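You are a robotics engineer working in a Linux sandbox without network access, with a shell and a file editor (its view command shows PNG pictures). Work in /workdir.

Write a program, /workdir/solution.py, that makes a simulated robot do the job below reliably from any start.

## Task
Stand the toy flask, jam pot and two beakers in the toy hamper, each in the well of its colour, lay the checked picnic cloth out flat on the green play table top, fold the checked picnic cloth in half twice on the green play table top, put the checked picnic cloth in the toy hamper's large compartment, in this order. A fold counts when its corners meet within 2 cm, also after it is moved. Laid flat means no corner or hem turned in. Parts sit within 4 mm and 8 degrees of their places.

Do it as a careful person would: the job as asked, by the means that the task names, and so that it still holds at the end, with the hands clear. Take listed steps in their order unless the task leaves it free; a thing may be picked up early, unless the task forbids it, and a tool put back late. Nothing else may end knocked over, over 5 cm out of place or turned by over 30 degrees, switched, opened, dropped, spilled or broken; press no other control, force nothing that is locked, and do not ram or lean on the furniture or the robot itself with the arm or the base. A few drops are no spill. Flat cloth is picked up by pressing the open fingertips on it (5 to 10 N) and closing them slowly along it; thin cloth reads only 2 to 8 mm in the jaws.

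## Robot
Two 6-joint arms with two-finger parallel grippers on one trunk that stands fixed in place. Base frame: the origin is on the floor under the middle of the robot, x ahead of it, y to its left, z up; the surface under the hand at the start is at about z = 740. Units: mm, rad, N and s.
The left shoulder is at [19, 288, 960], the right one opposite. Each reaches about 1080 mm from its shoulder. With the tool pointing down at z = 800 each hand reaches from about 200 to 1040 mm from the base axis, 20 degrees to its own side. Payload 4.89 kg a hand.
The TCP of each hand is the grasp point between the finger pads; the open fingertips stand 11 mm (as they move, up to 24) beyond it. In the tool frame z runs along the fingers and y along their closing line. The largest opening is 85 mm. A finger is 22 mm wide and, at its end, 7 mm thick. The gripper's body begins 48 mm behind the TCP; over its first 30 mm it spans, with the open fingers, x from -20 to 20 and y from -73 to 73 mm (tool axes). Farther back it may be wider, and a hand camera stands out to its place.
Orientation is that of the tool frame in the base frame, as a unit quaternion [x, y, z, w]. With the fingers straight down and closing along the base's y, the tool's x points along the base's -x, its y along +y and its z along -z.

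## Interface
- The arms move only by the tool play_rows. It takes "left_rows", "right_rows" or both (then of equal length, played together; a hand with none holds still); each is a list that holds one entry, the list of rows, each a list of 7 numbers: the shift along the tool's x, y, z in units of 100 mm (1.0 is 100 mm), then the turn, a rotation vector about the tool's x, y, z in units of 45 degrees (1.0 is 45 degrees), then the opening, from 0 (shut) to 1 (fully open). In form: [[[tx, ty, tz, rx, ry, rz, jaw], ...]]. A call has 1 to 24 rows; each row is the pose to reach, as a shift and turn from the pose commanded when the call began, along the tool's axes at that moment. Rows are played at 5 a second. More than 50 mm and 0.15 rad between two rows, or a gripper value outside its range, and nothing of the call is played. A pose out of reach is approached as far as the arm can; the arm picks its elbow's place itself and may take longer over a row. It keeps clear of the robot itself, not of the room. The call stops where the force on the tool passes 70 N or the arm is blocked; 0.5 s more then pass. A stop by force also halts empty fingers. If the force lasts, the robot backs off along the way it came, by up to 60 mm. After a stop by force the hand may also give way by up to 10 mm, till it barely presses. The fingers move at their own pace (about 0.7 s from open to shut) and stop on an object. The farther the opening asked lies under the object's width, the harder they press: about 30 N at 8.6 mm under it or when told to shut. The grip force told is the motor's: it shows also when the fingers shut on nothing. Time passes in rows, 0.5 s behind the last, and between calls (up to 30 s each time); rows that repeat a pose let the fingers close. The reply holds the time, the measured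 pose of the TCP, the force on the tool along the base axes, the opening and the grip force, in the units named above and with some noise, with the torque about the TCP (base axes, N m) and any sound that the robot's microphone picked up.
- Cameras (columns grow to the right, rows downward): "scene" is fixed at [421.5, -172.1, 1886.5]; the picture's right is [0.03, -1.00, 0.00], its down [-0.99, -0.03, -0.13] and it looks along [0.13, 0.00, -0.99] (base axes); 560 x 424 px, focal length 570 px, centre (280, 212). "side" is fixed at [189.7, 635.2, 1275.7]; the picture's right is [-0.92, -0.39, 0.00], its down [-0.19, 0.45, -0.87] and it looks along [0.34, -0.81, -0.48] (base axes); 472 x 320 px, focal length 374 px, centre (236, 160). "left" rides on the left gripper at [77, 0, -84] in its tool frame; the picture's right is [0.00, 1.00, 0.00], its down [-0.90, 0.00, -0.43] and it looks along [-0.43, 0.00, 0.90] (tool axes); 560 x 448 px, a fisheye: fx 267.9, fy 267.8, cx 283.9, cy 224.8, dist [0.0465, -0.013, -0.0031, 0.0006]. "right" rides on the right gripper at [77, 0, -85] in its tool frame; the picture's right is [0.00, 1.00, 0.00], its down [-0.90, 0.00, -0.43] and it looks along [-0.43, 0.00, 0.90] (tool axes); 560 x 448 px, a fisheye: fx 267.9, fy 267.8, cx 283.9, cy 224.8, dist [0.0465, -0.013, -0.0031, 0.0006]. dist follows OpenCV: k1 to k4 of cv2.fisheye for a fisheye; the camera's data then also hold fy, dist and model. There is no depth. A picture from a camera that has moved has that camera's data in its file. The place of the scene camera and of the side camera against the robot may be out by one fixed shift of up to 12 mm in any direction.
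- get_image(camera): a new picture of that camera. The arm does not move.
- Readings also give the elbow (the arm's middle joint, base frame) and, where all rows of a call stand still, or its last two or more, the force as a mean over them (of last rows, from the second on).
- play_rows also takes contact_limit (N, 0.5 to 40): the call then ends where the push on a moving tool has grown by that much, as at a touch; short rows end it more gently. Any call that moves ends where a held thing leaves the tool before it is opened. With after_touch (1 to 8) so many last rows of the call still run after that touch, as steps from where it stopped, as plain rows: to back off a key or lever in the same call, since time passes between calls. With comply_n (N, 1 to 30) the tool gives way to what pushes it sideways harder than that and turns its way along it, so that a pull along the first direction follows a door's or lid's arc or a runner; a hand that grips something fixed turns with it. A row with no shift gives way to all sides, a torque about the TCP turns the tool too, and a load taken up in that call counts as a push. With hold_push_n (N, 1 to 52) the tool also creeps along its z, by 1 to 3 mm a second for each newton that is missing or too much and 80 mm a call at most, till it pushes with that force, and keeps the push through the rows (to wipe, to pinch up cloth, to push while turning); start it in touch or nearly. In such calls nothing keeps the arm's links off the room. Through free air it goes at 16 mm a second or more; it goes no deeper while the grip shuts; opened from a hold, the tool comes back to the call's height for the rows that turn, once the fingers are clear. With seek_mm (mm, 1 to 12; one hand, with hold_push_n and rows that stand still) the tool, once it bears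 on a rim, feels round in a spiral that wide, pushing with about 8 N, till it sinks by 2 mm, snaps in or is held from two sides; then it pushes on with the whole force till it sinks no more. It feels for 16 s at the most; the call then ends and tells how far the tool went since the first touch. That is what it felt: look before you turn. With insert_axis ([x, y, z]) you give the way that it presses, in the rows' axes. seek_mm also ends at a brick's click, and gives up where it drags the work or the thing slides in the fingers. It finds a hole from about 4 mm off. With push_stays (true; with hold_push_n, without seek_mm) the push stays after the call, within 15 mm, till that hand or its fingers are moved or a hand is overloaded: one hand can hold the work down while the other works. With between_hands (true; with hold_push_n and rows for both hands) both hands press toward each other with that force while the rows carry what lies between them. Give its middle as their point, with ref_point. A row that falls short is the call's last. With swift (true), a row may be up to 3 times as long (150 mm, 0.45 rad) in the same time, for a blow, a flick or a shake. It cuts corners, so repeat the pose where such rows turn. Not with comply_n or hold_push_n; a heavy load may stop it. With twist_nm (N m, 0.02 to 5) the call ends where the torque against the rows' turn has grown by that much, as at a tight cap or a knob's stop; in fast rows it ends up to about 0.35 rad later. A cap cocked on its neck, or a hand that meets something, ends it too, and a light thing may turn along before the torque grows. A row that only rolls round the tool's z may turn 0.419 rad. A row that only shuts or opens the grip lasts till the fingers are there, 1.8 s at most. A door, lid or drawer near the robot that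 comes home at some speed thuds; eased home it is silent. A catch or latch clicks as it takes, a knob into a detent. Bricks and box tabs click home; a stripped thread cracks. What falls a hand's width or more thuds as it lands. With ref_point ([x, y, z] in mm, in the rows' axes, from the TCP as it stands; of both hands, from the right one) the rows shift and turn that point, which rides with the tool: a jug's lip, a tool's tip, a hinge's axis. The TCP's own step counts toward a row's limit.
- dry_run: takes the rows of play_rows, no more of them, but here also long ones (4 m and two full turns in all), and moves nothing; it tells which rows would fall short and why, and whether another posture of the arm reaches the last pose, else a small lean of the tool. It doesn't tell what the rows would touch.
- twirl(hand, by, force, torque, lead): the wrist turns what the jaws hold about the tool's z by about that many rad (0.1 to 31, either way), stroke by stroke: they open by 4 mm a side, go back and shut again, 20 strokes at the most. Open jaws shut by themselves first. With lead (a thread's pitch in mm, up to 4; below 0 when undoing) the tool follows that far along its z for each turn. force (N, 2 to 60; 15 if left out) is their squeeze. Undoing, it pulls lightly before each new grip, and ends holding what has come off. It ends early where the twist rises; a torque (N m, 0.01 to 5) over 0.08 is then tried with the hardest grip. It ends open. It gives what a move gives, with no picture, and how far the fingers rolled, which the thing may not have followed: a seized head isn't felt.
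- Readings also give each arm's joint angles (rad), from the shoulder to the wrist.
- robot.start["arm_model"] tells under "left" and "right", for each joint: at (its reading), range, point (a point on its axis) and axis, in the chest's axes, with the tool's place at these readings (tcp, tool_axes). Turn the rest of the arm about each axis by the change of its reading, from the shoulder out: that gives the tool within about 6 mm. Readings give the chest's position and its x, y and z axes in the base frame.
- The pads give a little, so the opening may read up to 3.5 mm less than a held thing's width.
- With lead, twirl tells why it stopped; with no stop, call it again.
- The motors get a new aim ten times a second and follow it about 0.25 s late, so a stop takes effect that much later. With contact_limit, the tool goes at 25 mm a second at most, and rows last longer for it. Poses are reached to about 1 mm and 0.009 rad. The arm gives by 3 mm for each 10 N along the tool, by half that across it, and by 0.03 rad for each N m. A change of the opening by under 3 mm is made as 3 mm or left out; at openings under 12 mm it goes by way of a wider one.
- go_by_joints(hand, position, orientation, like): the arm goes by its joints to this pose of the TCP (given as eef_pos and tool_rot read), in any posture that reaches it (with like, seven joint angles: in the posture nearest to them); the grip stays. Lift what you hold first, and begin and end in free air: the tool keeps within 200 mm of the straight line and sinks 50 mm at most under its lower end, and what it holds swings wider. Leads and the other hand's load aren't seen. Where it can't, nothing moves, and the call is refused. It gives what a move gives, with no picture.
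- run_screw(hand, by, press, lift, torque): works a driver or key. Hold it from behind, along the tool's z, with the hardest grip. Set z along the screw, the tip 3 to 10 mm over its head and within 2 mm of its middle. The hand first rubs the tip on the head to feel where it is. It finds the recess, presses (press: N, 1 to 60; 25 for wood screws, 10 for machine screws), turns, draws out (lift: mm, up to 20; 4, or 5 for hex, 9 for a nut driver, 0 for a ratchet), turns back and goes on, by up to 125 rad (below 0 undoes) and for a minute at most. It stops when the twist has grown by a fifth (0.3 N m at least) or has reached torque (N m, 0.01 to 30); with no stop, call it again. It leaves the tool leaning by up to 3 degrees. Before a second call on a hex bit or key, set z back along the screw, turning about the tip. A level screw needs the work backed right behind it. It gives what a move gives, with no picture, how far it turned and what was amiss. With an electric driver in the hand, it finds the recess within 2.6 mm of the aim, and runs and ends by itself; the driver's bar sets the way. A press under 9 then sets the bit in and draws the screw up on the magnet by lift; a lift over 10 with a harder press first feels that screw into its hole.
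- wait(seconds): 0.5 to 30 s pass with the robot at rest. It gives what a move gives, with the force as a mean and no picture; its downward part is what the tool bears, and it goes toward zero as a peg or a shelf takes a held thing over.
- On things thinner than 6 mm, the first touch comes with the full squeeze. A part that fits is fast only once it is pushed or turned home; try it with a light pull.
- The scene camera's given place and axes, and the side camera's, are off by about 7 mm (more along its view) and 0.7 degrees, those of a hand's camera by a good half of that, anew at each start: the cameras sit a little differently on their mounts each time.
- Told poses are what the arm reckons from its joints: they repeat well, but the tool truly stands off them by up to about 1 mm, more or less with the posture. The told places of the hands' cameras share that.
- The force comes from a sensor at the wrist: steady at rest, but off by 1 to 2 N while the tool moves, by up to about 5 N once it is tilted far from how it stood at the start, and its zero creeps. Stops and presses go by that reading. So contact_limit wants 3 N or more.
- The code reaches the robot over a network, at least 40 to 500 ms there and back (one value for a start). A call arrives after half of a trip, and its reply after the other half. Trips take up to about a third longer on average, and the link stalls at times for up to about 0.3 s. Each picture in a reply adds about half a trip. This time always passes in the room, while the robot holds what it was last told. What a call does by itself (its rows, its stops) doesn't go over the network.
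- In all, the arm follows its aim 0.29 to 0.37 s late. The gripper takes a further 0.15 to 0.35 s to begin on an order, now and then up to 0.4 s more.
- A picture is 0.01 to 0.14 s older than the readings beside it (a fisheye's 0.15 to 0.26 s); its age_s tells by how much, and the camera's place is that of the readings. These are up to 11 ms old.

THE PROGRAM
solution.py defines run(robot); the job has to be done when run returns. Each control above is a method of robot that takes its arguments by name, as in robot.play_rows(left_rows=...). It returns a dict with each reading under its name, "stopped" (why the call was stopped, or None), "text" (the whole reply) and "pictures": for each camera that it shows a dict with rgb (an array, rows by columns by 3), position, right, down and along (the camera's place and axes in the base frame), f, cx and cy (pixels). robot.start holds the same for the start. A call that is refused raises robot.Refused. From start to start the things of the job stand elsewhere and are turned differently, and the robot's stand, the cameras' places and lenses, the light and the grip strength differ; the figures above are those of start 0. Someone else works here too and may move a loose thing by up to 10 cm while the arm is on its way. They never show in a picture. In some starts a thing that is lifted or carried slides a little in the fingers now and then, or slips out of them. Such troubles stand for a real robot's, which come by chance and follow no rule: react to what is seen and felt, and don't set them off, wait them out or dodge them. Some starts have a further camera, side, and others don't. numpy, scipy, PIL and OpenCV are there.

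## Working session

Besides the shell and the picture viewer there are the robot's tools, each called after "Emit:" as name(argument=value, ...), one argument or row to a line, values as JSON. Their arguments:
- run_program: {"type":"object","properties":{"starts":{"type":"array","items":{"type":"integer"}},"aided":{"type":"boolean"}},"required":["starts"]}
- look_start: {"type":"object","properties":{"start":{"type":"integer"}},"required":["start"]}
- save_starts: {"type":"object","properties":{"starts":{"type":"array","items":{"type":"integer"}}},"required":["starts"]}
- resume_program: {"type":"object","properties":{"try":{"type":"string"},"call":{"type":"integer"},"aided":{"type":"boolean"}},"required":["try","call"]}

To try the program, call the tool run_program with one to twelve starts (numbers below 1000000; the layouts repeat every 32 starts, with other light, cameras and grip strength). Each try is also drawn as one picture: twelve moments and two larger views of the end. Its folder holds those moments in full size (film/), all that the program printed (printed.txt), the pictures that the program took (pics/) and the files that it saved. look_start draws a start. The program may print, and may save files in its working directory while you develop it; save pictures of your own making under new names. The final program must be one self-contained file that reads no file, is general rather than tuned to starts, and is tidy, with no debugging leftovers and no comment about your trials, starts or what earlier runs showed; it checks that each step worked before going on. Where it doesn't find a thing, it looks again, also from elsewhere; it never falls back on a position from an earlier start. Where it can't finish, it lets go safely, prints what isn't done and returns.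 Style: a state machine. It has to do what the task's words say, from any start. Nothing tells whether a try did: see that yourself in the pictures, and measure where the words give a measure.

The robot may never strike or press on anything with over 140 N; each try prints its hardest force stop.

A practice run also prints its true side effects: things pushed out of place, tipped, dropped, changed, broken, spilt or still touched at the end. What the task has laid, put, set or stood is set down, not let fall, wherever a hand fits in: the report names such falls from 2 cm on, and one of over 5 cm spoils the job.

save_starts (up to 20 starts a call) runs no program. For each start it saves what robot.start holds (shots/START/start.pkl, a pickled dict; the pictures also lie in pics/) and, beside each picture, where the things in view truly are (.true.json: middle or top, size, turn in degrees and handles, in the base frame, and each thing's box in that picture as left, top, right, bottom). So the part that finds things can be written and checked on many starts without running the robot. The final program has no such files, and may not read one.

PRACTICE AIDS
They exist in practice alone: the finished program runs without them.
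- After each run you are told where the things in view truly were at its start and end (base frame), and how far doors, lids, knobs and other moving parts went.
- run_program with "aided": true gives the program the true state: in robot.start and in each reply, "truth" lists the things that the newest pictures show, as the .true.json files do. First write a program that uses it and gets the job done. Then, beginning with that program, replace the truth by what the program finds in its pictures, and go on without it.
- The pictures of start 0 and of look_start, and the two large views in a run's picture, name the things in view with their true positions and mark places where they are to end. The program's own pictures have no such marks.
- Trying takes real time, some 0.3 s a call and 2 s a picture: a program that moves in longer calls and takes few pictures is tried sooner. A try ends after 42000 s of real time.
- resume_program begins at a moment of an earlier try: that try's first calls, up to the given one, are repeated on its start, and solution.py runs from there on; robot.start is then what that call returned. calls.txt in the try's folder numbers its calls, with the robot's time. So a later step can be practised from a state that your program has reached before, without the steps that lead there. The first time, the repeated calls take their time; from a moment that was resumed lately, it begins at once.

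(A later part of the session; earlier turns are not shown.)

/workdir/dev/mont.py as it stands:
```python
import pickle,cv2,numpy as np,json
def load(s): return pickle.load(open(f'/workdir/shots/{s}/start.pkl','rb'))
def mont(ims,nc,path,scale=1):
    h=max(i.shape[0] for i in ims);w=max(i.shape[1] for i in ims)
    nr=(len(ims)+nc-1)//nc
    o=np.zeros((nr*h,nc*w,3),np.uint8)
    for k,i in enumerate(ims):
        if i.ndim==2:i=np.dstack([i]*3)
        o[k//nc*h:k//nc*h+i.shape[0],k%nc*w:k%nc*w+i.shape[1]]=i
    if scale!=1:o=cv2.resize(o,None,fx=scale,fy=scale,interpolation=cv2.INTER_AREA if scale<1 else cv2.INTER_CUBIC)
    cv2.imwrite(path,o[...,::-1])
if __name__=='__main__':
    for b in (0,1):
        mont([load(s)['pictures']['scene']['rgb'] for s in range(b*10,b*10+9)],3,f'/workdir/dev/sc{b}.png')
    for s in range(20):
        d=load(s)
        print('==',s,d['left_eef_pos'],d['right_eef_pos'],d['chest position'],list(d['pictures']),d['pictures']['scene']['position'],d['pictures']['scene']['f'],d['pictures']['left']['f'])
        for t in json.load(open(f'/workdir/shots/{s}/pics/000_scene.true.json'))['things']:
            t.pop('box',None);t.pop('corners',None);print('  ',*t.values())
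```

```bash
cd /workdir; cat dev/p6_job.py
```

```text
# ---------------------------------------------------------------------------------------- the job

class State(Enum):
    SURVEY = "find the table and the hamper"
    STAND_TOYS = "stand the toys in their wells"
    LAY_FLAT = "lay the cloth out flat"
    FOLD_ONCE = "fold the cloth in half"
    FOLD_TWICE = "fold the cloth in half again"
    PACK = "put the cloth in the hamper"
    CHECK = "make sure that the hamper is packed"
    DONE = "done"


class HeldToy(namedtuple("HeldToy", "toy foot axis")):
    """A toy in the right hand: its foot and its axis in the tool's axes, from the tip."""

    @classmethod
    def of(cls, sighting, pose):
        return cls(sighting.toy, (sighting.level(0) - pose.tip) @ pose.rot, sighting.axis @ pose.rot)

    def seen_from(self, pose):
        axis = pose.rot @ self.axis
        return Sighting(self.toy, pose.tip + pose.rot @ self.foot + axis * self.toy.height / 2, axis)

    def standing(self, foot, yaw, tilt=0.0):
        """The hand's pose, or poses, that hold the toy with its foot there, upright or tilted."""
        lean = np.arctan2(-self.axis[0], -self.axis[2])
        pose = Pose(foot, yaw, (lean - np.sign(lean) * tilt) * heading(yaw), 2 * self.toy.radius - 5)
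        return pose.shifted(-pose.rot @ self.foot)

    def lying(self, spot, top_bearing):
        """The hand's pose, or poses, that lay the toy on its side at the spot."""
        return self.standing(spot + self.toy.radius * UP, wrap(top_bearing + np.pi * (self.axis[0] > 0)), np.pi / 2)


class Job:
    """The state machine: each state's method looks, acts once and returns the next state."""

    MOST_VISITS = {State.SURVEY: 5, State.STAND_TOYS: 24, State.LAY_FLAT: 24}
    TOY_CARRY_Z = TABLE_Z + 63
    AIMS_AT_A_WELL = np.vstack([np.zeros(2), 1.3 * heading(np.arange(5) * 0.8 * np.pi), 2.6 * heading(np.arange(9) * 2.8)])
    PINCH_OPENING = 46.0

    def __init__(self, robot):
        self.arms = Arms(robot)
        self.first_views = [View(picture, np.zeros(6)) for name, picture in robot.start["pictures"].items() if name != "side"]
        self.room = self.cloth = self.cloth_place = None
        self.toy_taken_at = None
        self.lead = np.pi
        self.tried, self.shares = [], []
        self.visits = Counter()

    def work(self):
        state = State.SURVEY
        while state is not State.DONE:
            self.visits[state] += 1
            if self.visits[state] > self.MOST_VISITS.get(state, 8):
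                break
            print("==", state.name)  #DBG
            try:
                state = getattr(self, state.name.lower())()
            except Trouble as trouble:
                print(f"While trying to {state.value}: {trouble}")
                self.let_go()
        self.let_go()
        return state

    # ------------------------------------------------------------------------------------ moving about

    def travel(self, goals, height=TRAVEL_Z):
        stations = self.room.way(self.arms.poses(), goals, height)
        if stations is None:
            raise Trouble("there is no free way for the hands")
        self.arms.move(*stations)

    def look_at(self, point, *viewpoint):
        self.travel({LEFT: PARKED[LEFT], RIGHT: self.room.viewpoint(point, *viewpoint)})
        return self.arms.look()

    def lift(self, hands, height, opening):
        """Opens the hands and draws them back along their fingers."""
        poses = {hand: pose.but(opening=opening) for hand, pose in self.arms.poses(hands).items()}
        self.arms.move(poses, {}, {hand: pose.shifted(-height * pose.rot[:, 2]) for hand, pose in poses.items()}, step=20)

    def let_go(self):
        """Puts down whatever the hands hold and takes them out of the way."""
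        self.cloth = None
        for step in (self.put_toy_back, self.put_cloth_down, self.open_hands, lambda: self.travel(PARKED)):
            try:
                if self.room:
                    step()
            except Trouble as trouble:
                print(f"While letting go: {trouble}")

    def open_hands(self):
        shut = [hand for hand in HANDS if self.arms.asked[hand] < 40]
        if shut:
            self.lift(shut, 20, 44.0)

    # ------------------------------------------------------------------------------------ the room

    def survey(self):
        """Finds the table and the hamper, and from the wells how the right camera sits on its mount."""
        views, self.first_views = self.first_views or [self.arms.look(name) for name in ("scene", *HANDS)], None
        table = find_table(views)
        hampers = [(view, find_hamper(view, table)) for view in views] if table else []
        hampers = [(norm(view.position - at(found.origin, TABLE_Z)), found) for view, found in hampers if found]
        if not hampers:
            self.arms.move({hand: pose.shifted((-25, 25, 25)) for hand, pose in self.arms.poses().items()})
            raise Trouble("the table and the hamper are not in sight")
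        self.room = room = Room(table, min(hampers, key=lambda entry: entry[0])[1])
        sights = []
        for spot, distance, yaw in (((WELL_ROW_X, 0), 215, -0.4), ((WELL_ROW_X, 0), 215, 1.9), ((0, -60), 340, 1.57)):
            view = self.look_at(at(room.hamper.world(spot), WELL_RIM_Z), distance + 15 * (self.visits[State.SURVEY] - 1), yaw)
            room.hamper = find_hamper(view, table) or room.hamper
            sights.append((view, room.hamper))
        self.arms.mount_error, room.hamper = calibrate(sights, room.hamper)
        overview = self.look_at(at(table.world((-40, -100)), TABLE_Z), 440)
        closer = find_table([overview, *(view for view, _ in sights)])
        room.table = closer if closer and norm(closer.origin - table.origin) < 50 else table
        KEEP.update(cal=self.arms.mount_error, hamper=tuple(room.hamper))  #DBG
        return State.STAND_TOYS

    def follow_hamper(self, view):
        """Takes over the hamper's place from its empty wells, else from its outline; tells whether it was moved far."""
        room = self.room
        wells = [(find_well(view, toy, room.hamper), room.hamper.world(toy.well)) for toy in TOYS if toy not in room.stood]
        shifts = [found[:2] - expected for found, expected in wells if found is not None]
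        print("hamper", np.round(shifts, 1).tolist())  #DBG
        if shifts:
            shift = np.median(shifts, axis=0)
            room.hamper = Frame(room.hamper.origin + shift * ramp(norm(shift), 0.0, 2.0), room.hamper.yaw)
            return False
        seen = find_hamper(view, room.table)
        if seen is None:
            raise Trouble("the hamper is not in sight")
        print("hamper outline", seen.origin - room.hamper.origin, np.degrees(seen.yaw - room.hamper.yaw).round(1))  #DBG
        moved = norm(seen.origin - room.hamper.origin) + 100 * abs(seen.yaw - room.hamper.yaw) > 8
        if moved:
            room.hamper = seen
        return moved

    # ------------------------------------------------------------------------------------ the toys

    def stand_toys(self):
        waiting = [toy for toy in TOYS if toy not in self.room.stood]
        if not waiting:
            return State.LAY_FLAT
        toy = min(waiting, key=lambda toy: self.visits[toy] // 4)
        self.visits[toy] += 1
        if toy not in self.room.loose:
            self.search_toy(toy)
        elif self.room.loose[toy].upright:
            self.put_in_well(self.room.loose.pop(toy))
        else:
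            self.stand_up(self.room.loose.pop(toy))
        return State.STAND_TOYS

    def search_toy(self, wanted):
        """Looks from one place after another till the toy is seen, noting the other toys on the way."""
        room = self.room
        room.loose = {}
        for spot, yaw, aslant in (((20, -180), 1.57, 0.42), ((0, 0), 0.1, 0.1), ((40, -180), 0.0, 0.42), ((190, -40), 0.0, 0.3),
                                  ((-40, -420), 0.0, 0.3), ((180, -420), 0.0, 0.3), ((0, 0), 1.57, 0.42)):
            view = self.look_at(at(room.hamper.world(spot), WELL_RIM_Z), 330, yaw, aslant)
            if aslant < 0.2:
                self.follow_hamper(view)
                room.stood += [toy for toy in TOYS if toy not in room.stood and self.is_in_well(toy, view)]
            found = [find_toy(view, toy, room.table, room.hamper) for toy in TOYS if toy not in (*room.stood, *room.loose)]
            room.loose.update({sighting.toy: sighting for sighting in found if sighting})
            if wanted in (*room.stood, *room.loose):
                return
        raise Trouble(f"the {wanted.name} is not in sight")

    def is_in_well(self, toy, view):
        expected = self.room.in_well(toy)
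        seen = expected.fitted(view, LEVEL_AXES)
        print("in well", toy.name, norm(seen.middle - expected.middle).round(1), round(seen.likeness(view, view.colour(toy.colour)), 2))  #DBG
        return norm(seen.middle - expected.middle) < 5 and seen.likeness(view, view.colour(toy.colour)) > 0.6

    def toy_grip(self, sighting, purposes):
        """The best pose to take the toy in, and a function that gives the pose to put it down in once it is held.

        Each purpose gives a choice of such poses for a held toy; the first that can be served is taken.
        """
        room, toy = self.room, sighting.toy
        away = bearing(sighting.middle - ARM_BASE[RIGHT])
        turns = np.arange(-2.4, 2.5, 0.2) if sighting.upright else wrap(bearing(sighting.axis) - away + np.array([0, np.pi]))
        yaw, lean = (grid.ravel() for grid in np.meshgrid(away + turns, np.arange(-1.1, 1.11, 0.1)))
        grips = Pose(sighting.level(toy.grip_at), yaw, lean[:, None] * heading(yaw), 2 * toy.radius + 18)
        grips = grips.shifted((10 if sighting.upright else 6) * grips.rot[..., 2])
        slack = np.minimum(room.slack(RIGHT, grips), room.slack(RIGHT, grips.shifted(70 * UP)))
        ideal = np.zeros(2) if sighting.upright else -np.pi / 4 * sighting.axis[:2]
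        costs = 2 * norm(grips.lean - ideal) + 0.1 * np.abs(yaw - np.pi / 2) - ramp(slack, 0, 15)
        for places, index in product(purposes, sorted(np.flatnonzero(slack > 0), key=costs.__getitem__)[:80]):
            ends = places(HeldToy.of(sighting, grips[index]))
            free = np.minimum(room.slack(RIGHT, ends.shifted(4 * UP)), room.slack(RIGHT, ends.shifted(60 * UP))) > 0
            if free.any():
                return grips[index], lambda held: places(held)[tuple(np.argwhere(free)[0])]
        raise Trouble(f"the {toy.name} can't be reached")

    def take_toy(self, sighting, *purposes):
        """Takes the toy, looking again from above it and once more before the jaws shut."""
        arms, toy = self.arms, sighting.toy
        for _ in range(3):
            grip, place = self.toy_grip(sighting, purposes)
            self.travel({RIGHT: grip.shifted(UP * (toy.height - toy.grip_at + 35))})
            seen, sighting = sighting, find_toy(arms.look(), toy, self.room.table, self.room.hamper)
            if sighting is None or sighting.upright != seen.upright:
                raise Trouble(f"the {toy.name} is not where it was")
            if norm(sighting.level(0) - seen.level(0)) < 5:
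                break
        grip = grip.shifted(sighting.middle - seen.middle)
        touched = arms.move({RIGHT: grip.but(tip=at(grip.tip, arms.pose(RIGHT).tip[2] - 10))}, {RIGHT: grip}, contact_limit=6)
        view = arms.look()
        seen = sighting.fitted(view, LEVEL_AXES)
        print("take", toy.name, "lean %.1f" % norm(grip.lean), seen.middle - sighting.middle, round(seen.likeness(view, view.colour(toy.colour)), 2))  #DBG
        if touched or norm(seen.middle - sighting.middle) > 4 or seen.likeness(view, view.colour(toy.colour)) < 0.5:
            raise Trouble(f"the {toy.name} is not between the jaws")
        self.toy_taken_at = grip.but(opening=2 * toy.radius - 5)
        arms.move({RIGHT: self.toy_taken_at}, hold=2)
        if abs(arms.width(RIGHT) - 2 * toy.radius) > 3.8:
            raise Trouble(f"the jaws did not shut on the {toy.name}")
        return HeldToy.of(seen.fitted(arms.look(), LEVEL_AXES), arms.pose(RIGHT)), place

    def after_sliding(self, held, view):
        """The held toy as it now sits in the jaws."""
        pose = self.arms.pose(RIGHT)
        seen = held.seen_from(pose).fitted(view, np.eye(3), pose.rot[:, 1])
        if seen.likeness(view, view.colour(held.toy.colour)) < 0.4:
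            raise Trouble(f"the {held.toy.name} has shifted in the jaws")
        now = HeldToy.of(seen, pose)
        print("slid", now.foot - held.foot, (now.axis - held.axis)[0] * 57 // 1)  #DBG
        return now if norm((now.foot - held.foot) / (2.0, 2.0, 3.0)) > 1 else held

    def put_in_well(self, sighting):
        arms, room, toy = self.arms, self.room, sighting.toy
        yaws = room.hamper.yaw + np.array([1.57, 1.3, 1.85, -1.57])
        held, place = self.take_toy(sighting, lambda held: held.standing(room.in_well(toy).level(0), yaws))
        above, rim = (self.TOY_CARRY_Z - HAMPER_FLOOR_Z) * UP, (WELL_RIM_Z + 5 - HAMPER_FLOOR_Z) * UP
        for _ in range(3):
            beside = place(held).shifted(above + at(48 * heading(room.hamper.yaw), 0))
            self.travel({RIGHT: room.reaching(RIGHT, beside)}, beside.tip[2])
            view = arms.look()
            if not self.follow_hamper(view):
                break
        seated = place(self.after_sliding(held, view))
        arms.move({RIGHT: seated.shifted(above)}, {RIGHT: seated.shifted(rim + 4 * UP)}, step=25)
        for offset in self.AIMS_AT_A_WELL:
            aim = seated.shifted(at(offset, 0))
            arms.move({RIGHT: aim.shifted(rim)}, {}, {RIGHT: aim.shifted(-6 * UP)}, step=5, contact_limit=4)
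            print("set", toy.name, arms.pose(RIGHT).tip - seated.tip)  #DBG
            if arms.pose(RIGHT).tip[2] < seated.tip[2] + 7:
                break
            arms.move({RIGHT: aim.shifted(rim)})
        else:
            raise Trouble(f"the {toy.name} does not go into its well")
        self.release_toy()
        if self.is_in_well(toy, arms.look()):
            room.stood.append(toy)

    def stand_up(self, sighting):
        """Stands a fallen toy on a bare part of the table; where that is out of reach, first lays it more handily."""
        room = self.room
        view = self.look_at(sighting.middle, 260)
        sighting = find_toy(view, sighting.toy, room.table, room.hamper)
        if sighting is None or sighting.upright:
            return
        grid = Map(room.table, TABLE_HALF - 20, 5.0)
        bare = np.pad(view.sample([view.green], grid.points)[0] > 0.5, 1).astype(np.uint8)
        spots = grid.points[::5, ::5][cv2.distanceTransform(bare, cv2.DIST_L2, 3)[1:-1:5, 1:-1:5] * grid.pitch > 55]
        spots = spots[np.argsort(norm(spots - sighting.middle) + norm(spots[:, :2] - HANDY_PLACE))[:12], None]
        yaws = np.array([0.0, 0.6, -0.6, 1.2, -1.2, 1.8, -1.8, 2.4, -2.4])
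        homeward = bearing(ARM_BASE[RIGHT] - sighting.middle) + yaws[:5]
        held, place = self.take_toy(sighting, lambda held: held.standing(spots, yaws), lambda held: held.lying(spots, homeward))
< truncated lines 278-309 >
...= 40
            if cloth.seen:
                self.cloth = cloth
                break
        if self.cloth is None:
            raise Trouble("the cloth is not in sight")
        return self.cloth

    def holding(self):
        return [hand for hand in HANDS if self.arms.asked[hand] == 0 and self.arms.width(hand) > 0.4]

    def pinch(self, grips, push=6):
        """Presses the open fingertips on the cloth and shuts them slowly, so that a ridge rises between them."""
        arms, cloth, self.cloth = self.arms, self.cloth, None
        poses = {hand: grip.pose for hand, grip in grips.items()}
        self.travel(poses)
        if cloth.unevenness < 12 and cloth.has_moved(arms.look()):
            raise Trouble("the cloth has been moved")
        for extra in (0, 8):
            opening = max(pose.opening for pose in poses.values()) + extra
            if extra:
                arms.move(*({hand: pose.but(opening=opening).shifted(rise * UP) for hand, pose in poses.items()}
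                            for rise in (10, 10, 0)))
            openings = [opening] * 4 + list(np.arange(opening - 6, 11, -6)) + [0.0] * 3
            now = arms.poses(poses)
            arms.move(*({hand: now[hand].but(opening=jaw) for hand in now} for jaw in openings), hold_push_n=push + extra / 4)
            print("pinched", [(hand[0], arms.width(hand), round(arms.pose(hand).tip[2] - 740, 1), round(float(norm(poses[hand].lean)), 1), round(grips[hand].cost, 1)) for hand in poses])  #DBG
            poses = {hand: pose for hand, pose in poses.items() if hand not in self.holding()}
            if not poses:
                return
        raise Trouble("the pinch missed the cloth")

    def carry(self, stations, step):
        self.arms.move(*stations, step=step, hold=1)
        if len(self.holding()) < len(stations[0]):
            raise Trouble("the cloth has slipped out of the jaws")

    def smooth_out(self, outward, stroke):
        """Opens the jaws while they press on the cloth, which spreads the ridge; the hands give way outward."""
        poses = self.arms.poses(outward)
        openings = np.array([0, 0, 0, 14, 21, 28, 35, 42, 48, 48])
        self.arms.move(*({hand: pose.but(opening=jaw).shifted(at(stroke * jaw / openings[-1] * heading(outward[hand]), 0))
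                          for hand, pose in poses.items()} for jaw in openings), hold_push_n=4)
        self.lift(outward, 40, openings[-1])

    def lay(self, plan):
        self.lead = plan.goal.yaw
        self.arms.move(*plan.lay[:-1], step=30)
        self.arms.move(plan.lay[-1], step=8)
        SNAP(self, "laid")  #DBG
        outward = {hand: grip.outward + plan.swing for hand, grip in plan.grips.items()}
        self.tried = [np.array([plan.lay[-1][hand].tip[:2] + 60 * heading(way) for hand, way in outward.items()])]
        self.cloth_place = plan.goal.world((-CLOTH_SIDE / 2, 0))
        self.smooth_out(outward, CORNER_HOLD.stroke)

    def lay_by_one_hand(self, hand):
        pose = self.arms.pose(hand)
        outward = min(pose.yaw + np.array([-0.5, 0.5]) * np.pi, key=lambda angle: abs(wrap(angle - self.lead)))
        start = Frame(pose.tip[:2] + 30 * heading(self.lead), self.lead)
        plan = self.room.plan_on_table([{hand: Grip(pose, outward, 0.0)}], start, CORNER_HOLD)
        if plan is None:
            raise Trouble("there is no room to lay the cloth")
        self.carry(plan.carry, 38)
        self.lay(plan)

    def put_cloth_down(self):
        """Lays down cloth that hangs from a hand; the other hand lets go of it first."""
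        hands = [hand for hand in self.holding() if self.arms.pose(hand).tip[2] > HAMPER_RIM_Z]
        if hands:
            other = LEFT if hands[-1] == RIGHT else RIGHT
            self.lift([other], 20, 44.0)
            self.travel({other: PARKED[other]})
            self.lay_by_one_hand(hands[-1])

    # ------------------------------------------------------------------------------------ laying it flat

    def lay_flat(self):
        cloth = self.see_cloth()
        if self.is_flat(cloth):
            self.shares = []
            return State.FOLD_ONCE
        self.shares.append(cloth.share)
        stuck = len(self.shares) > 3 and max(self.shares[-3:]) < min(self.shares[-4] + 0.05, 0.85)
        best = (-np.inf,)
        choices = [(promise - 0.6 * self.staleness(corners), corners) for promise, corners in self.choices(cloth, stuck)]
        for promise, corners in sorted(choices, key=lambda choice: -choice[0]):
            if promise > best[0]:
                for plan in self.spreading_plans(cloth, corners):
                    best = max(best, (promise - 0.25 * plan.cost, plan, corners), key=lambda entry: entry[0])
        if len(best) == 1:
            raise Trouble("no corner of the cloth can be reached")
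        _, plan, corners = best
        print("CHOSE", [(TID(k.point), int(np.degrees(k.angle)), round(k.sureness, 1)) for k in corners], "d %d" % norm(corners[0].point - corners[-1].point), "merit %.1f cost %.1f swing %.1f lead %d" % (best[0], plan.cost, plan.swing, np.degrees(plan.goal.yaw)), "out", [int(np.degrees(wrap(g.outward + plan.swing - plan.goal.yaw))) for g in plan.grips.values()], "of", [(TID(k.point), round(k.sureness, 1)) for k in cloth.corners if k.sureness > .2 or TID(k.point) != "-"])  #DBG
        self.tried.append(np.array([corner.point for corner in corners]))
        self.lead = plan.goal.yaw - plan.swing
        self.pinch(plan.grips)
        self.carry(plan.carry, 38)
        self.lead = plan.goal.yaw
        if len(corners) == 1:
            self.shares = []
        elif norm(corners[0].point - corners[1].point) < 0.97 * CLOTH_SIDE or corners[1].sureness < 0.5:
            plan = self.stretch(plan, corners)
        self.lay(plan)
        return State.LAY_FLAT

    @staticmethod
    def is_flat(cloth):
        return cloth.unevenness < 9 and np.all(np.abs(cloth.sides - CLOTH_SIDE) < 11)

    def choices(self, cloth, stuck):
        """Corners to take, singly or in pairs with the truer one first, each choice with how much it promises.

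        Hung by one corner, a heap comes down as a kite with its side corners tucked under. Hung by its apex and a
        shoulder, the kite comes down with a whole hem showing, and hung by the ends of that hem it comes down flat.
        """
        for corner in cloth.corners:
            yield 0.15 + 0.6 * corner.sureness + norm(corner.point - cloth.centre) / 600, (corner,)
        if stuck:
            return
        length, shoulders = cloth.shoulders()
        for apex, shoulder, width in shoulders:
            yield ramp(length / CLOTH_SIDE, 1.0, 1.17) * (1.3 + width / 200), (apex, shoulder)
        for pair in permutations(cloth.corners, 2):
            other, surer = sorted(pair, key=lambda corner: corner.sureness)
            span = norm(surer.point - other.point) / CLOTH_SIDE
            if 0.55 < span < 1.1:
                trust = 1.2 + surer.sureness + 0.8 * other.sureness
                yield cloth.hem_between(*pair) * ramp(span, 0.35, 0.9) * trust, (surer, other)

    def staleness(self, corners):
        """How often the same choice has just been made."""
        return sum(len(points) == len(corners) and all(norm(points - corner.point).min() < 45 for corner in corners)
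                   for points in self.tried)

    def spreading_plans(self, cloth, corners):
        room, origin = self.room, np.mean([corner.point for corner in corners], axis=0)
        if len(corners) == 1:
            start, hold = Frame(origin, bearing(-corners[0].sides.sum(axis=0))), CORNER_HOLD
        else:
            line = corners[0].point - corners[1].point
            start = Frame(origin, bearing(left_of(line) * (1 if left_of(line) @ (origin - cloth.centre) > 0 else -1)))
            span = max(norm(line), CLOTH_SIDE)
            hold = hem_hold(span, span - norm(line), start.local(corners[0].point)[1])
        for order in permutations(corners):
            sites = {hand: corner_sites(cloth, corner, room.hamper, start.yaw) for hand, corner in zip((RIGHT, LEFT), order)}
            plan = room.plan_on_table(room.grips(sites, self.PINCH_OPENING), start, hold)
            if plan:
                yield plan

    def stretch(self, plan, corners):
        """Draws the hands apart till the held edge is taut, which tells its length, and plans anew how to lay it."""
        arms, room, poses = self.arms, self.room, self.arms.poses()
        line = poses[LEFT].tip - poses[RIGHT].tip
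        for span, left_part in product(CLOTH_SIDE * np.array([1.16, 1.05, 0.95, 0.85]), (0.5, 0.2, 0.8)):
            wider = unit(line) * max(span - norm(line), 0)
            apart = {hand: room.reaching(hand, poses[hand].shifted(wider * part))
                     for hand, part in zip(HANDS, (left_part, left_part - 1))}
            if room.is_clear(poses, [apart]):
                break
        else:
            raise Trouble("there is no room to stretch the cloth")
        arms.move({hand: pose.shifted(-SIDE[hand] * 8 * unit(line)) for hand, pose in poses.items()})
        taut = arms.move(apart, step=4, contact_limit=3.5)
        poses = arms.poses()
        line, middle = poses[LEFT].tip - poses[RIGHT].tip, (poses[LEFT].tip + poses[RIGHT].tip) / 2
        print("stretched", taut, int(norm(line)), int(span), [arms.width(hand) for hand in HANDS]); SNAP(self, "taut")  #DBG
        if len(self.holding()) < 2 or not taut and norm(line) > 1.1 * CLOTH_SIDE:
            raise Trouble("the hands do not hold one edge of the cloth")
        arms.move({hand: pose.shifted(-SIDE[hand] * 4 * unit(line)) for hand, pose in poses.items()})
        grips = {hand: Grip(arms.pose(hand), grip.outward + plan.swing, 0.0) for hand, grip in plan.grips.items()}
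        start = Frame(middle[:2] + 27 * heading(plan.goal.yaw), plan.goal.yaw)
        surer_side = left_of(heading(plan.goal.yaw - plan.swing)) @ (corners[0].point - corners[1].point)
        hold = hem_hold(norm(line) + 20, 0.0, surer_side)._replace(lead=plan.goal.yaw)
        plan = room.plan_on_table([grips], start, hold)
        if plan is None:
            raise Trouble("there is no room to lay the cloth")
        self.carry(plan.carry, 30)
        return plan

    # ------------------------------------------------------------------------------------ folding and packing

    def fold_once(self):
        cloth = self.see_cloth()
        if not self.is_flat(cloth):
            return State.LAY_FLAT
        self.fold(cloth, (0, 1), 48.0)
        return State.FOLD_TWICE

    def fold_twice(self):
        cloth = self.see_cloth(360)
        long = int(cloth.sides.argmax()) % 2
        if not self.is_folded(cloth, np.roll([1.0, 0.5, 1.0, 0.5], long)):
            return State.LAY_FLAT
        self.fold(cloth, (long,), 54.0)
        return State.PACK

    @staticmethod
    def is_folded(cloth, parts):
        """Layers that lie askew on each other make the outline larger than that part of the cloth's sides."""
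        excess = cloth.sides / parts - CLOTH_SIDE
        return cloth.unevenness < 14 and excess.max() < 24 and excess.min() > -28

    def fold(self, cloth, sides, opening):
        """Lifts the cloth by the middles of two facing sides, so that its halves hang together, and lays it."""
        room, plans = self.room, []
        middles = side_middles(cloth.box)
        for side, flip, way in product(sides, (0, 2), (1, -1)):
            left, right = middles[side - flip], middles[side + flip - 2]
            start = Frame((left + right) / 2, bearing(way * left_of(left - right)))
            sites = {hand: [Site(at(point - SIDE[hand] * 13 * unit(left - right), TABLE_Z + 6), start.yaw, 0.0)]
                     for hand, point in zip(HANDS, (left, right))}
            plans.append(room.plan_on_table(room.grips(sites, opening), start, fold_hold(norm(left - right))))
        plan = self.cheapest(plans)
        self.pinch(plan.grips)
        self.carry(plan.carry, 22)
        SNAP(self, "hung")  #DBG
        self.arms.move(*plan.lay, step=18)
        self.lift(HANDS, 35, 30.0)

    def cheapest(self, plans):
        plan = min(filter(None, plans), key=lambda plan: plan.cost, default=None)
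        if plan is None:
            raise Trouble("the cloth is out of the hands' reach")
        print("plan cost %.1f swing %.1f lead %d" % (plan.cost, plan.swing, np.degrees(plan.goal.yaw)), plan.goal.origin, "yaws", [round(float(g.pose.yaw), 1) for g in plan.grips.values()], "end leans", [round(float(norm(p.lean)), 1) for p in plan.lay[-1].values()])  #DBG
        self.cloth_place, self.lead = plan.goal.world((-CLOTH_SIDE / 4, 0)), plan.goal.yaw
        return plan

    def pack(self):
        """Lifts the folded cloth by a ridge next to its last fold and lays it in the large compartment."""
        room, lead = self.room, self.lead
        self.see_hamper()
        cloth = self.see_cloth(300)
        if not self.is_folded(cloth, 0.5):
            return State.LAY_FLAT
        ends = cloth.box[np.argsort(cloth.box @ heading(lead))[2:]]
        across = left_of(ends[0] - ends[1])
        start = Frame(ends.mean(axis=0), bearing(across * np.sign(across @ heading(lead))))
        places = [(0.3 * abs(swing), Frame(room.hamper.world(COMPARTMENT - 60 * heading(swing)), room.hamper.yaw + np.pi + swing))
                  for swing in np.pi / 2 * np.arange(-1, 3)]
        plans = []
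        for left, right in permutations(ends):
            sites = {hand: [Site(at(point - SIDE[hand] * 12 * unit(left - right) - 31 * heading(start.yaw), TABLE_Z + 10),
                                 start.yaw, 0.0)] for hand, point in zip(HANDS, (left, right))}
            plans.append(room.plan(room.grips(sites, 50.0), start, places, PACK_HOLD))
        plan = self.cheapest(plans)
        self.lead = lead
        self.pinch(plan.grips, 9)
        self.carry(plan.carry, 22)
        SNAP(self, "hung")  #DBG
        self.arms.move(*plan.lay, step=18)
        SNAP(self, "laid")  #DBG
        self.smooth_out(dict.fromkeys(HANDS, plan.goal.yaw), 0)
        return State.CHECK

    def see_hamper(self):
        for _ in range(3):
            view = self.look_at(at(self.room.hamper.origin, HAMPER_FLOOR_Z), 300)
            if not self.follow_hamper(view):
                break
        return view

    def check(self):
        room, view = self.room, self.see_hamper()
        room.stood = [toy for toy in TOYS if self.is_in_well(toy, view)]
        cloth = Cloth(view, room.table, room.hamper, HAMPER_FLOOR_Z + 6)
        print("END", TS(), *(("share %.2f" % cloth.share, cloth.sides.round(), "unev %.1f" % cloth.unevenness) if cloth.seen else ()))  #DBG
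        return State.DONE


def run(robot):
    state = Job(robot).work()
    steps = list(State)
    if state is not State.DONE:
        print("Not done: " + "; ".join(step.value for step in steps[steps.index(state):-1]) + ".")
```

```bash
cd /workdir; sed -n 276,312p dev/p6_job.py; cat dev/lg.py; python3 dev/lg.py 15 0 4 8
```

```text
        homeward = bearing(ARM_BASE[RIGHT] - sighting.middle) + yaws[:5]
        held, place = self.take_toy(sighting, lambda held: held.standing(spots, yaws), lambda held: held.lying(spots, homeward))
        self.travel({RIGHT: place(held).shifted(25 * UP)})
        self.toy_taken_at = place(self.after_sliding(held, self.arms.look()))
        self.put_toy_back()

    def put_toy_back(self):
        place, self.toy_taken_at = self.toy_taken_at, None
        if place and self.arms.width(RIGHT) > place.opening + 1:
            if norm((self.arms.pose(RIGHT).tip - place.tip)[:2]) > 15:
                self.travel({RIGHT: place.shifted(20 * UP)}, TRAVEL_Z + 15)
            self.arms.move({RIGHT: place.shifted(6 * UP)}, {RIGHT: place.shifted(-8 * UP)}, step=5, contact_limit=4)
            self.release_toy()

    def release_toy(self):
        self.toy_taken_at = None
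        pose = self.arms.pose(RIGHT).but(opening=self.arms.width(RIGHT) + 9)
        self.arms.move({RIGHT: pose}, {}, {RIGHT: pose.shifted(60 * UP)}, step=25)

    # ------------------------------------------------------------------------------------ handling the cloth

    def see_cloth(self, distance=440):
        """The cloth as it lies now, seen whole from above."""
        room = self.room
        spots = [room.table.world(spot) for spot in ((-40, -150), (0, 130), (100, -250), (-150, -250), (150, 200))]
        for spot in spots if self.cloth is None else ():
            for _ in range(3):
                view = self.look_at(at(spot if self.cloth_place is None else self.cloth_place, TABLE_Z), distance)
                cloth = Cloth(view, room.table, room.hamper)
                self.cloth_place = cloth.centre if cloth.seen else None
                print("SEE", TS(), *(("share %.2f" % cloth.share, cloth.whole, cloth.sides.round(), "unev %.1f" % cloth.unevenness) if cloth.seen else ()))  #DBG
                if not cloth.seen or cloth.whole:
                    break
                distance += 40
            if cloth.seen:
                self.cloth = cloth
                break
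# compact logs: python3 lg.py run [-t] [-w width] [starts...]   (-t: toy part too)
import sys,glob,re
a=sys.argv[1:]; T='-t' in a; W=200
if '-w' in a: i=a.index('-w'); W=int(a[i+1]); del a[i:i+2]
a=[x for x in a if x!='-t']; r=int(a[0]); ss=a[1:] or sorted((d.split('start')[1] for d in glob.glob(f'/workdir/runs/{r:03d}_*')),key=int)
for s in ss:
    print('---',s); seen=set()
    for l in open(f'/workdir/runs/{r:03d}_start{s}/log.txt'):
        m=re.match(r'\[(\d+) p(-?\d+) (\d+)s\] +(.*)',l)
        if not m: print(l.rstrip()[:W]); continue
        t=m[4]
        if t.startswith(('==','real')) or not T and t.startswith(('cal ','take ','hamper','slid','set ','in well')): continue
        t=t.replace('out of reach, approached as far as the arm can','OOR').replace('While trying to ','T:').replace('While letting go','LG').replace('lay the cloth out flat','flat')
        if t.startswith(('!','T:','LG')):
            k=re.sub(r'\d+','',t)[:70]
            if k in seen: continue
            seen.add(k)
        else: seen=set() if t.startswith('pinched') else seen
        print(f'{m[1]} p{m[2]}',t[:W] if not t.startswith('Not done') else t[:40])
--- 0
0 p-1 INSET 34.0
64 p27 SEE 525,-363,3 530,-272,1 571,-286,2 663,-477,3 open 0.23 top 59 share 0.24 True [155. 205. 155. 205.] unev 90.8
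64 p27 CHOSE [(1, 90, 1.0)] d 0 merit 0.8 cost 0.5 swing 0.1 lead 119 out [44] of [(1, 1.0), (3, 0.0), ('-', 0.4), ('-', 0.3), ('-', 0.6)]
66 p27 pinched [('r', 6.3, 1.7, 0.0, 0.1)]
67 p27 ! ['stopped in row 4 (right hand): the held thing left the tool; the commanded pose is now the measured one']
67 p27 T:flat: stopped in row 4 (right hand): the held thing left the tool; the commanded pose is now the measured one
71 p28 SEE 515,-363,4 521,-271,1 562,-262,1 672,-462,9 open 0.25 top 47 share 0.26 True [216. 150. 216. 150.] unev 90.9
71 p28 CHOSE [(3, 76, 0.8)] d 0 merit 0.6 cost 1.0 swing -2.9 lead 150 out [0] of [(1, 1.0), (3, 0.8), (2, 0.0), (0, 0.0)]
73 p28 pinched [('r', 1.9, 1.5, 0.0, 0.5)]
78 p29 laid 612,-324,1 844,-153,1 631,-258,2 503,-90,1 open 0.56 top 28
82 p30 SEE 612,-324,1 844,-153,1 631,-258,2 475,-76,1 open 0.58 top 28 share 0.61 True [281. 290. 281. 290.] unev 170.5
82 p30 CHOSE [(1, 92, 1.0), (0, 89, 1.0)] d 286 merit 2.6 cost 1.5 swing -2.2 lead -180 out [94, 0] of [(0, 1.0), (1, 1.0), (3, 0.0)]
84 p30 pinched [('r', 1.9, 3.7, 0.3, 0.4), ('l', 3.3, 1.4, 0.0, 0.4)]
89 p31 laid 521,-65,1 496,-331,1 769,-352,1 758,-64,1 open 0.86 top 24
93 p32 SEE 490,-74,1 483,-352,1 772,-347,1 752,-60,1 open 0.92 top 23 share 0.97 True [283. 291. 299. 266.] unev 10.9
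93 p32 CHOSE [(2, 93, 1.0), (1, 85, 1.0)] d 287 merit 2.9 cost 0.5 swing -1.6 lead -180 out [3, 4] of [(2, 1.0), (1, 1.0), (3, 0.6), (0, 0.5)]
95 p33 moved? 162 0
96 p33 pinched [('r', 1.9, 1.0, 0.0, 0.1), ('l', 2.2, 1.6, 0.0, 0.1)]
101 p34 laid 746,-59,3 522,-62,1 532,-354,0 740,-350,1 open 0.76 top 26
105 p35 SEE 740,-54,4 492,-66,1 486,-349,1 742,-346,1 open 0.83 top 28 share 0.86 True [284. 263. 297. 233.] unev 18.6
105 p35 CHOSE [(0, 91, 1.0), (3, 107, 0.6)] d 289 merit 2.5 cost 0.8 swing 1.6 lead 90 out [-7, 6] of [(1, 0.2), (0, 1.0), (2, 0.8), (3, 0.6)]
107 p35 pinched [('r', 2.2, 1.3, 0.0, 0.0), ('l', 1.9, 1.4, 0.0, 0.0)]
112 p36 laid 463,-92,1 467,-326,4 758,-328,1 757,-94,1 open 0.8 top 24
116 p37 SEE 466,-46,1 463,-321,4 755,-327,1 759,-63,1 open 0.93 top 15 share 0.96 True [286. 274. 300. 278.] unev 8.1
116 p37 CHOSE [(2, 100, 1.0), (1, 79, 1.0)] d 291 merit 2.9 cost 0.5 swing -1.6 lead -180 out [9, 3] of [(1, 1.0), (3, 0.1), (0, 0.9), (2, 1.0)]
118 p38 moved? 84 1
119 p38 pinched [('r', 8.1, 1.4, 0.0, 0.1), ('l', 1.9, 1.5, 0.0, 0.1)]
124 p39 laid 753,-86,1 521,-88,1 528,-377,5 747,-377,1 open 0.81 top 27
128 p40 SEE 747,-79,1 494,-91,1 496,-378,3 747,-373,1 open 0.86 top 26 share 0.90 True [265. 301. 251. 288.] unev 11.7
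128 p40 CHOSE [(0, 92, 1.0), (3, 100, 1.0)] d 290 merit 2.8 cost 0.8 swing 1.6 lead 90 out [-1, 2] of [(2, 0.7), (1, 0.3), (3, 1.0), (0, 1.0)]
130 p41 moved? 188 0
131 p41 pinched [('r', 2.2, 0.8, 0.0, 0.0), ('l', 1.9, 1.4, 0.0, 0.0)]
136 p42 laid 465,-94,1 468,-327,5 759,-324,1 756,-108,1 open 0.78 top 29
140 p43 SEE 474,-77,1 467,-324,5 759,-324,1 759,-75,1 open 0.85 top 25 share 0.89 True [290. 258. 297. 250.] unev 16.0
140 p43 CHOSE [(1, 81, 1.0), (2, 96, 0.9)] d 292 merit 2.8 cost 0.5 swing -1.6 lead -180 out [6, 1] of [(1, 1.0), (2, 0.9), (0, 1.0), (3, 0.0)]
142 p43 pinched [('r', 1.9, 0.8, 0.0, 0.1), ('l', 1.9, 1.4, 0.0, 0.1)]
147 p44 laid 764,-78,2 521,-63,1 537,-356,5 738,-367,1 open 0.8 top 27
150 p44 Not done: flat; fold the cloth in half; 
--- 4
0 p-1 INSET 40.0
61 p13 T:stand the toys in their wells: the jam pot does not go into its well
105 p30 SEE 710,-275,1 727,-185,1 747,-226,9 875,-387,8 open 0.23 top 76 share 0.24 True [228. 144. 228. 144.] unev 78.4
105 p30 CHOSE [(1, 91, 0.9)] d 0 merit 0.7 cost 0.6 swing -0.0 lead 105 out [44] of [(1, 0.9), (3, 1.0), ('-', 0.3), ('-', 0.6), (0, 0.0)]
107 p30 pinched [('r', 6.3, 3.1, 0.0, 0.1)]
111 p31 laid 779,-446,1 804,-299,1 711,-127,8 736,-315,17 open 0.42 top 36
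115 p32 SEE 779,-446,1 804,-299,2 706,-79,1 736,-315,17 open 0.44 top 39 share 0.45 True [374. 168. 374. 168.] unev 114.2
115 p32 CHOSE [(2, 48, 0.0), ('-', 163, 0.0)] d 309 merit 1.4 cost 1.2 swing 0.1 lead -180 out [12, -83] of [(2, 0.0), (0, 1.0)]
117 p32 pinched [('r', 2.4, 1.9, 0.0, 0.2), ('l', 7.2, 3.7, 0.0, 0.2)]
120 p32 stretched True 254 336 [2.7, 2.4]
121 p33 taut 1042,-428,231 1049,-287,190 1000,-87,267 1056,-265,252 open 0.2 top 300
126 p34 laid 794,-409,1 806,-283,3 689,-73,10 774,-248,3 open 0.37 top 33
130 p35 SEE 755,-403,1 804,-275,1 676,-29,1 779,-238,3 open 0.46 top 23 share 0.47 True [175. 375. 175. 375.] unev 119.1
130 p35 CHOSE [(2, 68, 0.3), ('-', 102, 0.3)] d 235 merit 1.4 cost 1.9 swing 0.9 lead 90 out [12, 55] of [(2, 0.3), (0, 1.0)]
132 p35 pinched [('r', 2.1, 2.1, 0.0, 0.3), ('l', 10.5, 3.5, 0.0, 0.3)]
136 p35 stretched True 206 336 [10.5, 2.1]
137 p36 taut 1010,-416,146 746,-427,32 695,-409,279 900,-451,287 open 0.14 top 303
142 p37 laid 959,-249,1 690,-323,1 651,-78,13 856,-134,10 open 0.72 top 24
146 p38 SEE 959,-245,1 690,-323,1 621,-72,11 854,-137,1 open 0.75 top 21 share 0.79 True [276. 302. 198. 281.] unev 18.6
146 p38 CHOSE [(0, 87, 1.0), ('-', 140, 0.0)] d 270 merit 1.7 cost 1.9 swing -1.9 lead -180 out [3, -39] of [(0, 1.0), (2, 0.5), (1, 0.0)]
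148 p38 pinched [('r', 2.1, 2.4, 0.1, 0.3), ('l', 2.1, 4.8, 0.3, 0.3)]
152 p38 stretched True 240 336 [2.1, 1.5]
153 p39 taut 1026,-332,260 1042,-82,279 1073,-51,70 1035,-308,60 open 0.13 top 300
158 p40 laid 681,-324,1 707,-71,0 921,-36,12 913,-317,8 open 0.8 top 25
162 p41 SEE 638,-319,1 669,-37,1 921,-36,12 911,-318,8 open 0.91 top 21 share 0.96 True [280. 284. 280. 297.] unev 11.5
162 p41 CHOSE [(3, 94, 1.0), (0, 101, 0.8)] d 270 merit 2.5 cost 1.2 swing -1.5 lead -180 out [-1, -6] of [(0, 0.8), (2, 0.9), (3, 1.0), (1, 0.2), (1, 0.0)]
164 p42 moved? 126 1
165 p42 pinched [('r', 2.1, 1.6, 0.0, 0.1), ('l', 2.1, 2.9, 0.1, 0.1)]
169 p42 stretched True 250 336 [2.1, 2.1]
170 p43 taut 1040,-67,249 1043,-66,67 1049,-342,62 1024,-342,260 open 0.1 top 302
175 p44 laid 688,-51,4 934,-66,1 926,-348,11 691,-332,1 open 0.79 top 24
179 p45 SEE 654,-62,1 936,-69,1 922,-351,11 673,-318,3 open 0.84 top 28 share 0.89 True [230. 296. 273. 294.] unev 19.7
179 p45 CHOSE [(2, 88, 1.0), (3, 103, 0.7)] d 253 merit 2.2 cost 1.6 swing -1.4 lead -180 out [4, -24] of [(2, 1.0), (3, 0.7), (0, 1.0), (1, 0.7), (1, 0.0)]
181 p45 pinched [('r', 2.1, 1.7, 0.0, 0.2), ('l', 2.1, 6.1, 0.3, 0.2)]
185 p45 stretched True 211 336 [2.1, 2.1]
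186 p46 taut 997,-63,79 1040,-300,61 1032,-326,260 1016,-101,255 open 0.13 top 299
191 p47 laid 917,-123,1 974,-320,1 744,-391,4 684,-163,10 open 0.68 top 32
195 p48 SEE 917,-123,1 974,-320,1 700,-392,2 668,-164,3 open 0.74 top 32 share 0.78 True [254. 269. 257. 246.] unev 19.9
195 p48 CHOSE [('-', 91, 1.0), (1, 89, 1.0)] d 253 merit 2.2 cost 2.5 swing -0.0 lead 14 out [2, 0] of [(2, 0.0), (3, 0.0), ('-', 1.0), (1, 1.0)]
197 p48 pinched [('r', 2.1, 1.5, 0.0, 0.3), ('l', 5.1, 6.7, 0.4, 0.3)]
200 p48 stretched True 232 336 [2.4, 2.1]
201 p49 taut 582,-209,264 632,-410,262 637,-437,55 596,-196,36 open 0.08 top 302
203 p49 ! ['right hand OOR: row 19 (row 19: the arm would meet the other arm; s']
203 p49 T:flat: the left hand fell short of its pose
204 p49 ! ['left hand OOR: row 3 (row 3: the arm would meet the other arm; shor']
204 p49 LG: the left hand fell short of its pose
205 p49 ! ['right hand OOR: row 4 (row 4: the arm would meet the other arm; sho']
208 p50 SEE 860,-422,1 931,-457,7 912,-457,3 848,-441,1 open 0.22 top 63 share 0.25 True [104. 207. 158. 151.] unev 34.2
208 p50 CHOSE [('-', 122, 0.0)] d 0 merit 0.2 cost 0.5 swing 0.0 lead 119 out [-28] of []
210 p50 pinched [('r', 3.3, 2.4, 0.0, 0.0)]
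214 p51 laid 703,-111,2 720,-228,13 783,-272,1 681,-257,7 open 0.28 top 41
217 p51 Not done: flat; fold the cloth in half; 
--- 8
0 p-1 INSET 40.0
60 p25 SEE 584,-264,1 601,-171,1 624,-217,42 763,-369,3 open 0.22 top 83 share 0.24 True [216.  76. 234. 116.] unev 26.6
60 p25 CHOSE [(3, 94, 0.6)] d 0 merit 0.6 cost 0.6 swing -2.2 lead 150 out [42] of [(1, 0.0), (0, 0.2), (3, 0.6), ('-', 0.5)]
62 p25 pinched [('r', 2.8, 3.0, 0.0, 0.1)]
67 p26 laid 650,-159,1 784,-215,1 665,-173,1 502,-63,1 open 0.48 top 45
71 p27 SEE 650,-159,1 784,-215,1 665,-173,2 460,-67,1 open 0.51 top 41 share 0.55 True [235. 284. 235. 284.] unev 100.8
71 p27 CHOSE [(3, 74, 0.0), ('-', 110, 0.2)] d 256 merit 1.7 cost 0.5 swing -0.7 lead -180 out [-3, -21] of [(3, 0.0), (1, 1.0)]
73 p27 pinched [('r', 2.0, 3.5, 0.0, 0.1), ('l', 3.2, 2.4, 0.0, 0.1)]
76 p27 stretched True 241 336 [3.2, 1.5]
77 p28 taut 826,-141,87 869,-382,162 790,-317,254 828,-94,261 open 0.2 top 313
82 p29 laid 716,-91,1 625,-369,1 462,-300,1 497,-69,2 open 0.64 top 34
86 p30 SEE 721,-98,1 622,-371,1 444,-297,1 482,-73,1 open 0.68 top 28 share 0.71 True [192. 320. 254. 231.] unev 21.4
86 p30 CHOSE [(0, 92, 1.0), (1, 94, 1.0)] d 291 merit 2.8 cost 0.9 swing 1.9 lead 90 out [0, 4] of [(1, 1.0), (2, 1.0), (0, 1.0), (3, 0.1)]
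88 p30 pinched [('r', 2.0, 1.9, 0.0, 0.0), ('l', 2.0, 1.7, 0.0, 0.0)]
93 p31 laid 460,-115,0 754,-97,1 756,-327,1 468,-333,8 open 0.76 top 23
97 p32 SEE 465,-105,1 749,-80,1 755,-326,1 468,-329,8 open 0.79 top 28 share 0.85 True [246. 277. 244. 303.] unev 9.0
97 p32 CHOSE [(2, 87, 1.0), (3, 84, 1.0)] d 289 merit 2.9 cost 0.4 swing -1.6 lead -180 out [1, 0] of [(3, 1.0), (2, 1.0), (0, 1.0), (1, 0.0)]
99 p33 moved? 87 0
100 p33 pinched [('r', 1.5, 2.2, 0.0, 0.0), ('l', 2.0, 1.6, 0.0, 0.0)]
105 p34 laid 730,-54,1 725,-349,1 514,-346,1 515,-63,1 open 0.8 top 24
109 p35 SEE 731,-53,1 724,-347,1 492,-340,1 501,-71,1 open 0.82 top 22 share 0.86 True [249. 303. 237. 289.] unev 14.8
109 p35 CHOSE [(0, 93, 1.0), (1, 97, 1.0)] d 296 merit 2.8 cost 0.8 swing 1.6 lead 90 out [1, 1] of [(3, 1.0), (2, 1.0), (0, 1.0), (1, 1.0)]
111 p35 pinched [('r', 2.0, 2.6, 0.0, 0.0), ('l', 2.0, 2.1, 0.0, 0.0)]
116 p36 laid 456,-117,0 745,-123,0 758,-333,5 465,-337,3 open 0.78 top 20
120 p37 SEE 460,-99,1 744,-101,1 771,-312,5 477,-336,2 open 0.81 top 25 share 0.84 True [247. 295. 235. 296.] unev 23.7
120 p37 CHOSE [(2, 89, 1.0), (3, 89, 1.0)] d 296 merit 2.9 cost 0.5 swing -1.6 lead -180 out [1, 0] of [(1, 0.3), (2, 1.0), (3, 1.0), (0, 1.0)]
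122 p37 pinched [('r', 2.0, 2.1, 0.0, 0.0), ('l', 2.0, 1.5, 0.0, 0.0)]
127 p38 laid 740,-89,1 740,-375,1 500,-383,1 503,-98,1 open 0.81 top 25
131 p39 SEE 737,-85,1 738,-373,1 475,-379,1 476,-102,1 open 0.86 top 27 share 0.90 True [250. 296. 260. 299.] unev 15.0
131 p39 CHOSE [(0, 85, 1.0), (1, 98, 1.0)] d 295 merit 2.8 cost 0.8 swing 1.6 lead 90 out [-2, 1] of [(2, 0.1), (3, 0.7), (0, 1.0), (1, 1.0)]
133 p39 pinched [('r', 2.0, 2.1, 0.0, 0.0), ('l', 2.0, 1.5, 0.0, 0.0)]
138 p40 laid 468,-119,0 752,-99,1 768,-331,1 476,-337,2 open 0.79 top 22
142 p41 SEE 465,-107,1 749,-53,1 774,-314,1 481,-327,2 open 0.83 top 16 share 0.87 True [225. 293. 267. 304.] unev 12.8
142 p41 CHOSE [(2, 96, 1.0), (3, 91, 1.0)] d 291 merit 2.9 cost 0.4 swing -1.6 lead -180 out [3, 0] of [(3, 1.0), (0, 0.9), (2, 1.0), (1, 0.1)]
144 p41 pinched [('r', 2.0, 2.0, 0.0, 0.0), ('l', 2.0, 1.6, 0.0, 0.0)]
149 p42 laid 753,-80,1 751,-372,1 513,-371,1 528,-79,1 open 0.8 top 24
152 p42 Not done: flat; fold the cloth in half; 
```

```bash
cd /workdir; cat dev/vs.py dev/crop.py; python3 dev/vs.py 4 0.85 220 15:0:32,35,37,40 15:8:32,35,37,39
```

```text
# survey pictures with perception overlay: python3 vs.py ncols scale half run:start:idx,...
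import sys,os; os.system('rm -f /workdir/dev/m.png')
from vc import *
def shot(r,s,k):
    d=f'/workdir/runs/{int(r):03d}_start{s}'; S=pickle.load(open(d+'/shots.pkl','rb'))
    al=sorted(f for f in glob.glob(d+'/pics/*.png') if '/000_' not in f)[-len(S['shots']):]; sh=S['shots'][k]
    v=View(loadpic(al[k]),S['keep'].get('cal',np.array((-2.1,-3.7,-2.1,-.0052,-.0035,.0035))) if sh['cam']=='right' else np.zeros(6)); h=Frame(*S['keep'].get('hamper',(np.array([599.,89]),0.)))
    return v,h,Frame(h.origin+[75,-268],0.),sh
def tcl(sh):
    t=[t for t in sh['truth'] or [] if t['name']=='checked picnic cloth']; return t[0] if t else {}
if __name__=='__main__':
    ims=[]
    for a in sys.argv[4:]:
        r,s,ks=a.split(':')
        for k in ks.split(','):
            v,h,table,sh=shot(r,s,int(k)); c=Cloth(v,table,h); t=tcl(sh)
            ims.append(draw(v,table,c,int(sys.argv[3]),t.get('own_corners'),f"{s}:p{k} {t.get('lies_open','')} a{c.share:.2f}"))
    mont(ims,int(sys.argv[1]),'/workdir/dev/m.png',float(sys.argv[2]))
# python3 crop.py ncols scale x0 y0 x1 y1 run:start:idx,...
import os; os.system('rm -f /workdir/dev/m.png')
import sys,glob,cv2
from mont import mont
nc=int(sys.argv[1]); sc=float(sys.argv[2]); x0,y0,x1,y1=map(int,sys.argv[3:7]); ims=[]
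for a in sys.argv[7:]:
    r,s,ks=a.split(':')
    al=sorted(f for f in glob.glob(f'/workdir/runs/{int(r):03d}_start{s}/pics/*.png') if '/000_' not in f)
    for k in [k for k in ks.split(',') if not k.isdigit() or int(k)<len(al)]:
        im=cv2.imread(al[int(k)])[y0:y1,x0:x1,::-1].copy(); cv2.putText(im,f'{s}:p{k}',(3,14),0,.5,(255,255,0),2); ims.append(im)
mont(ims,nc,'/workdir/dev/m.png',sc)
```

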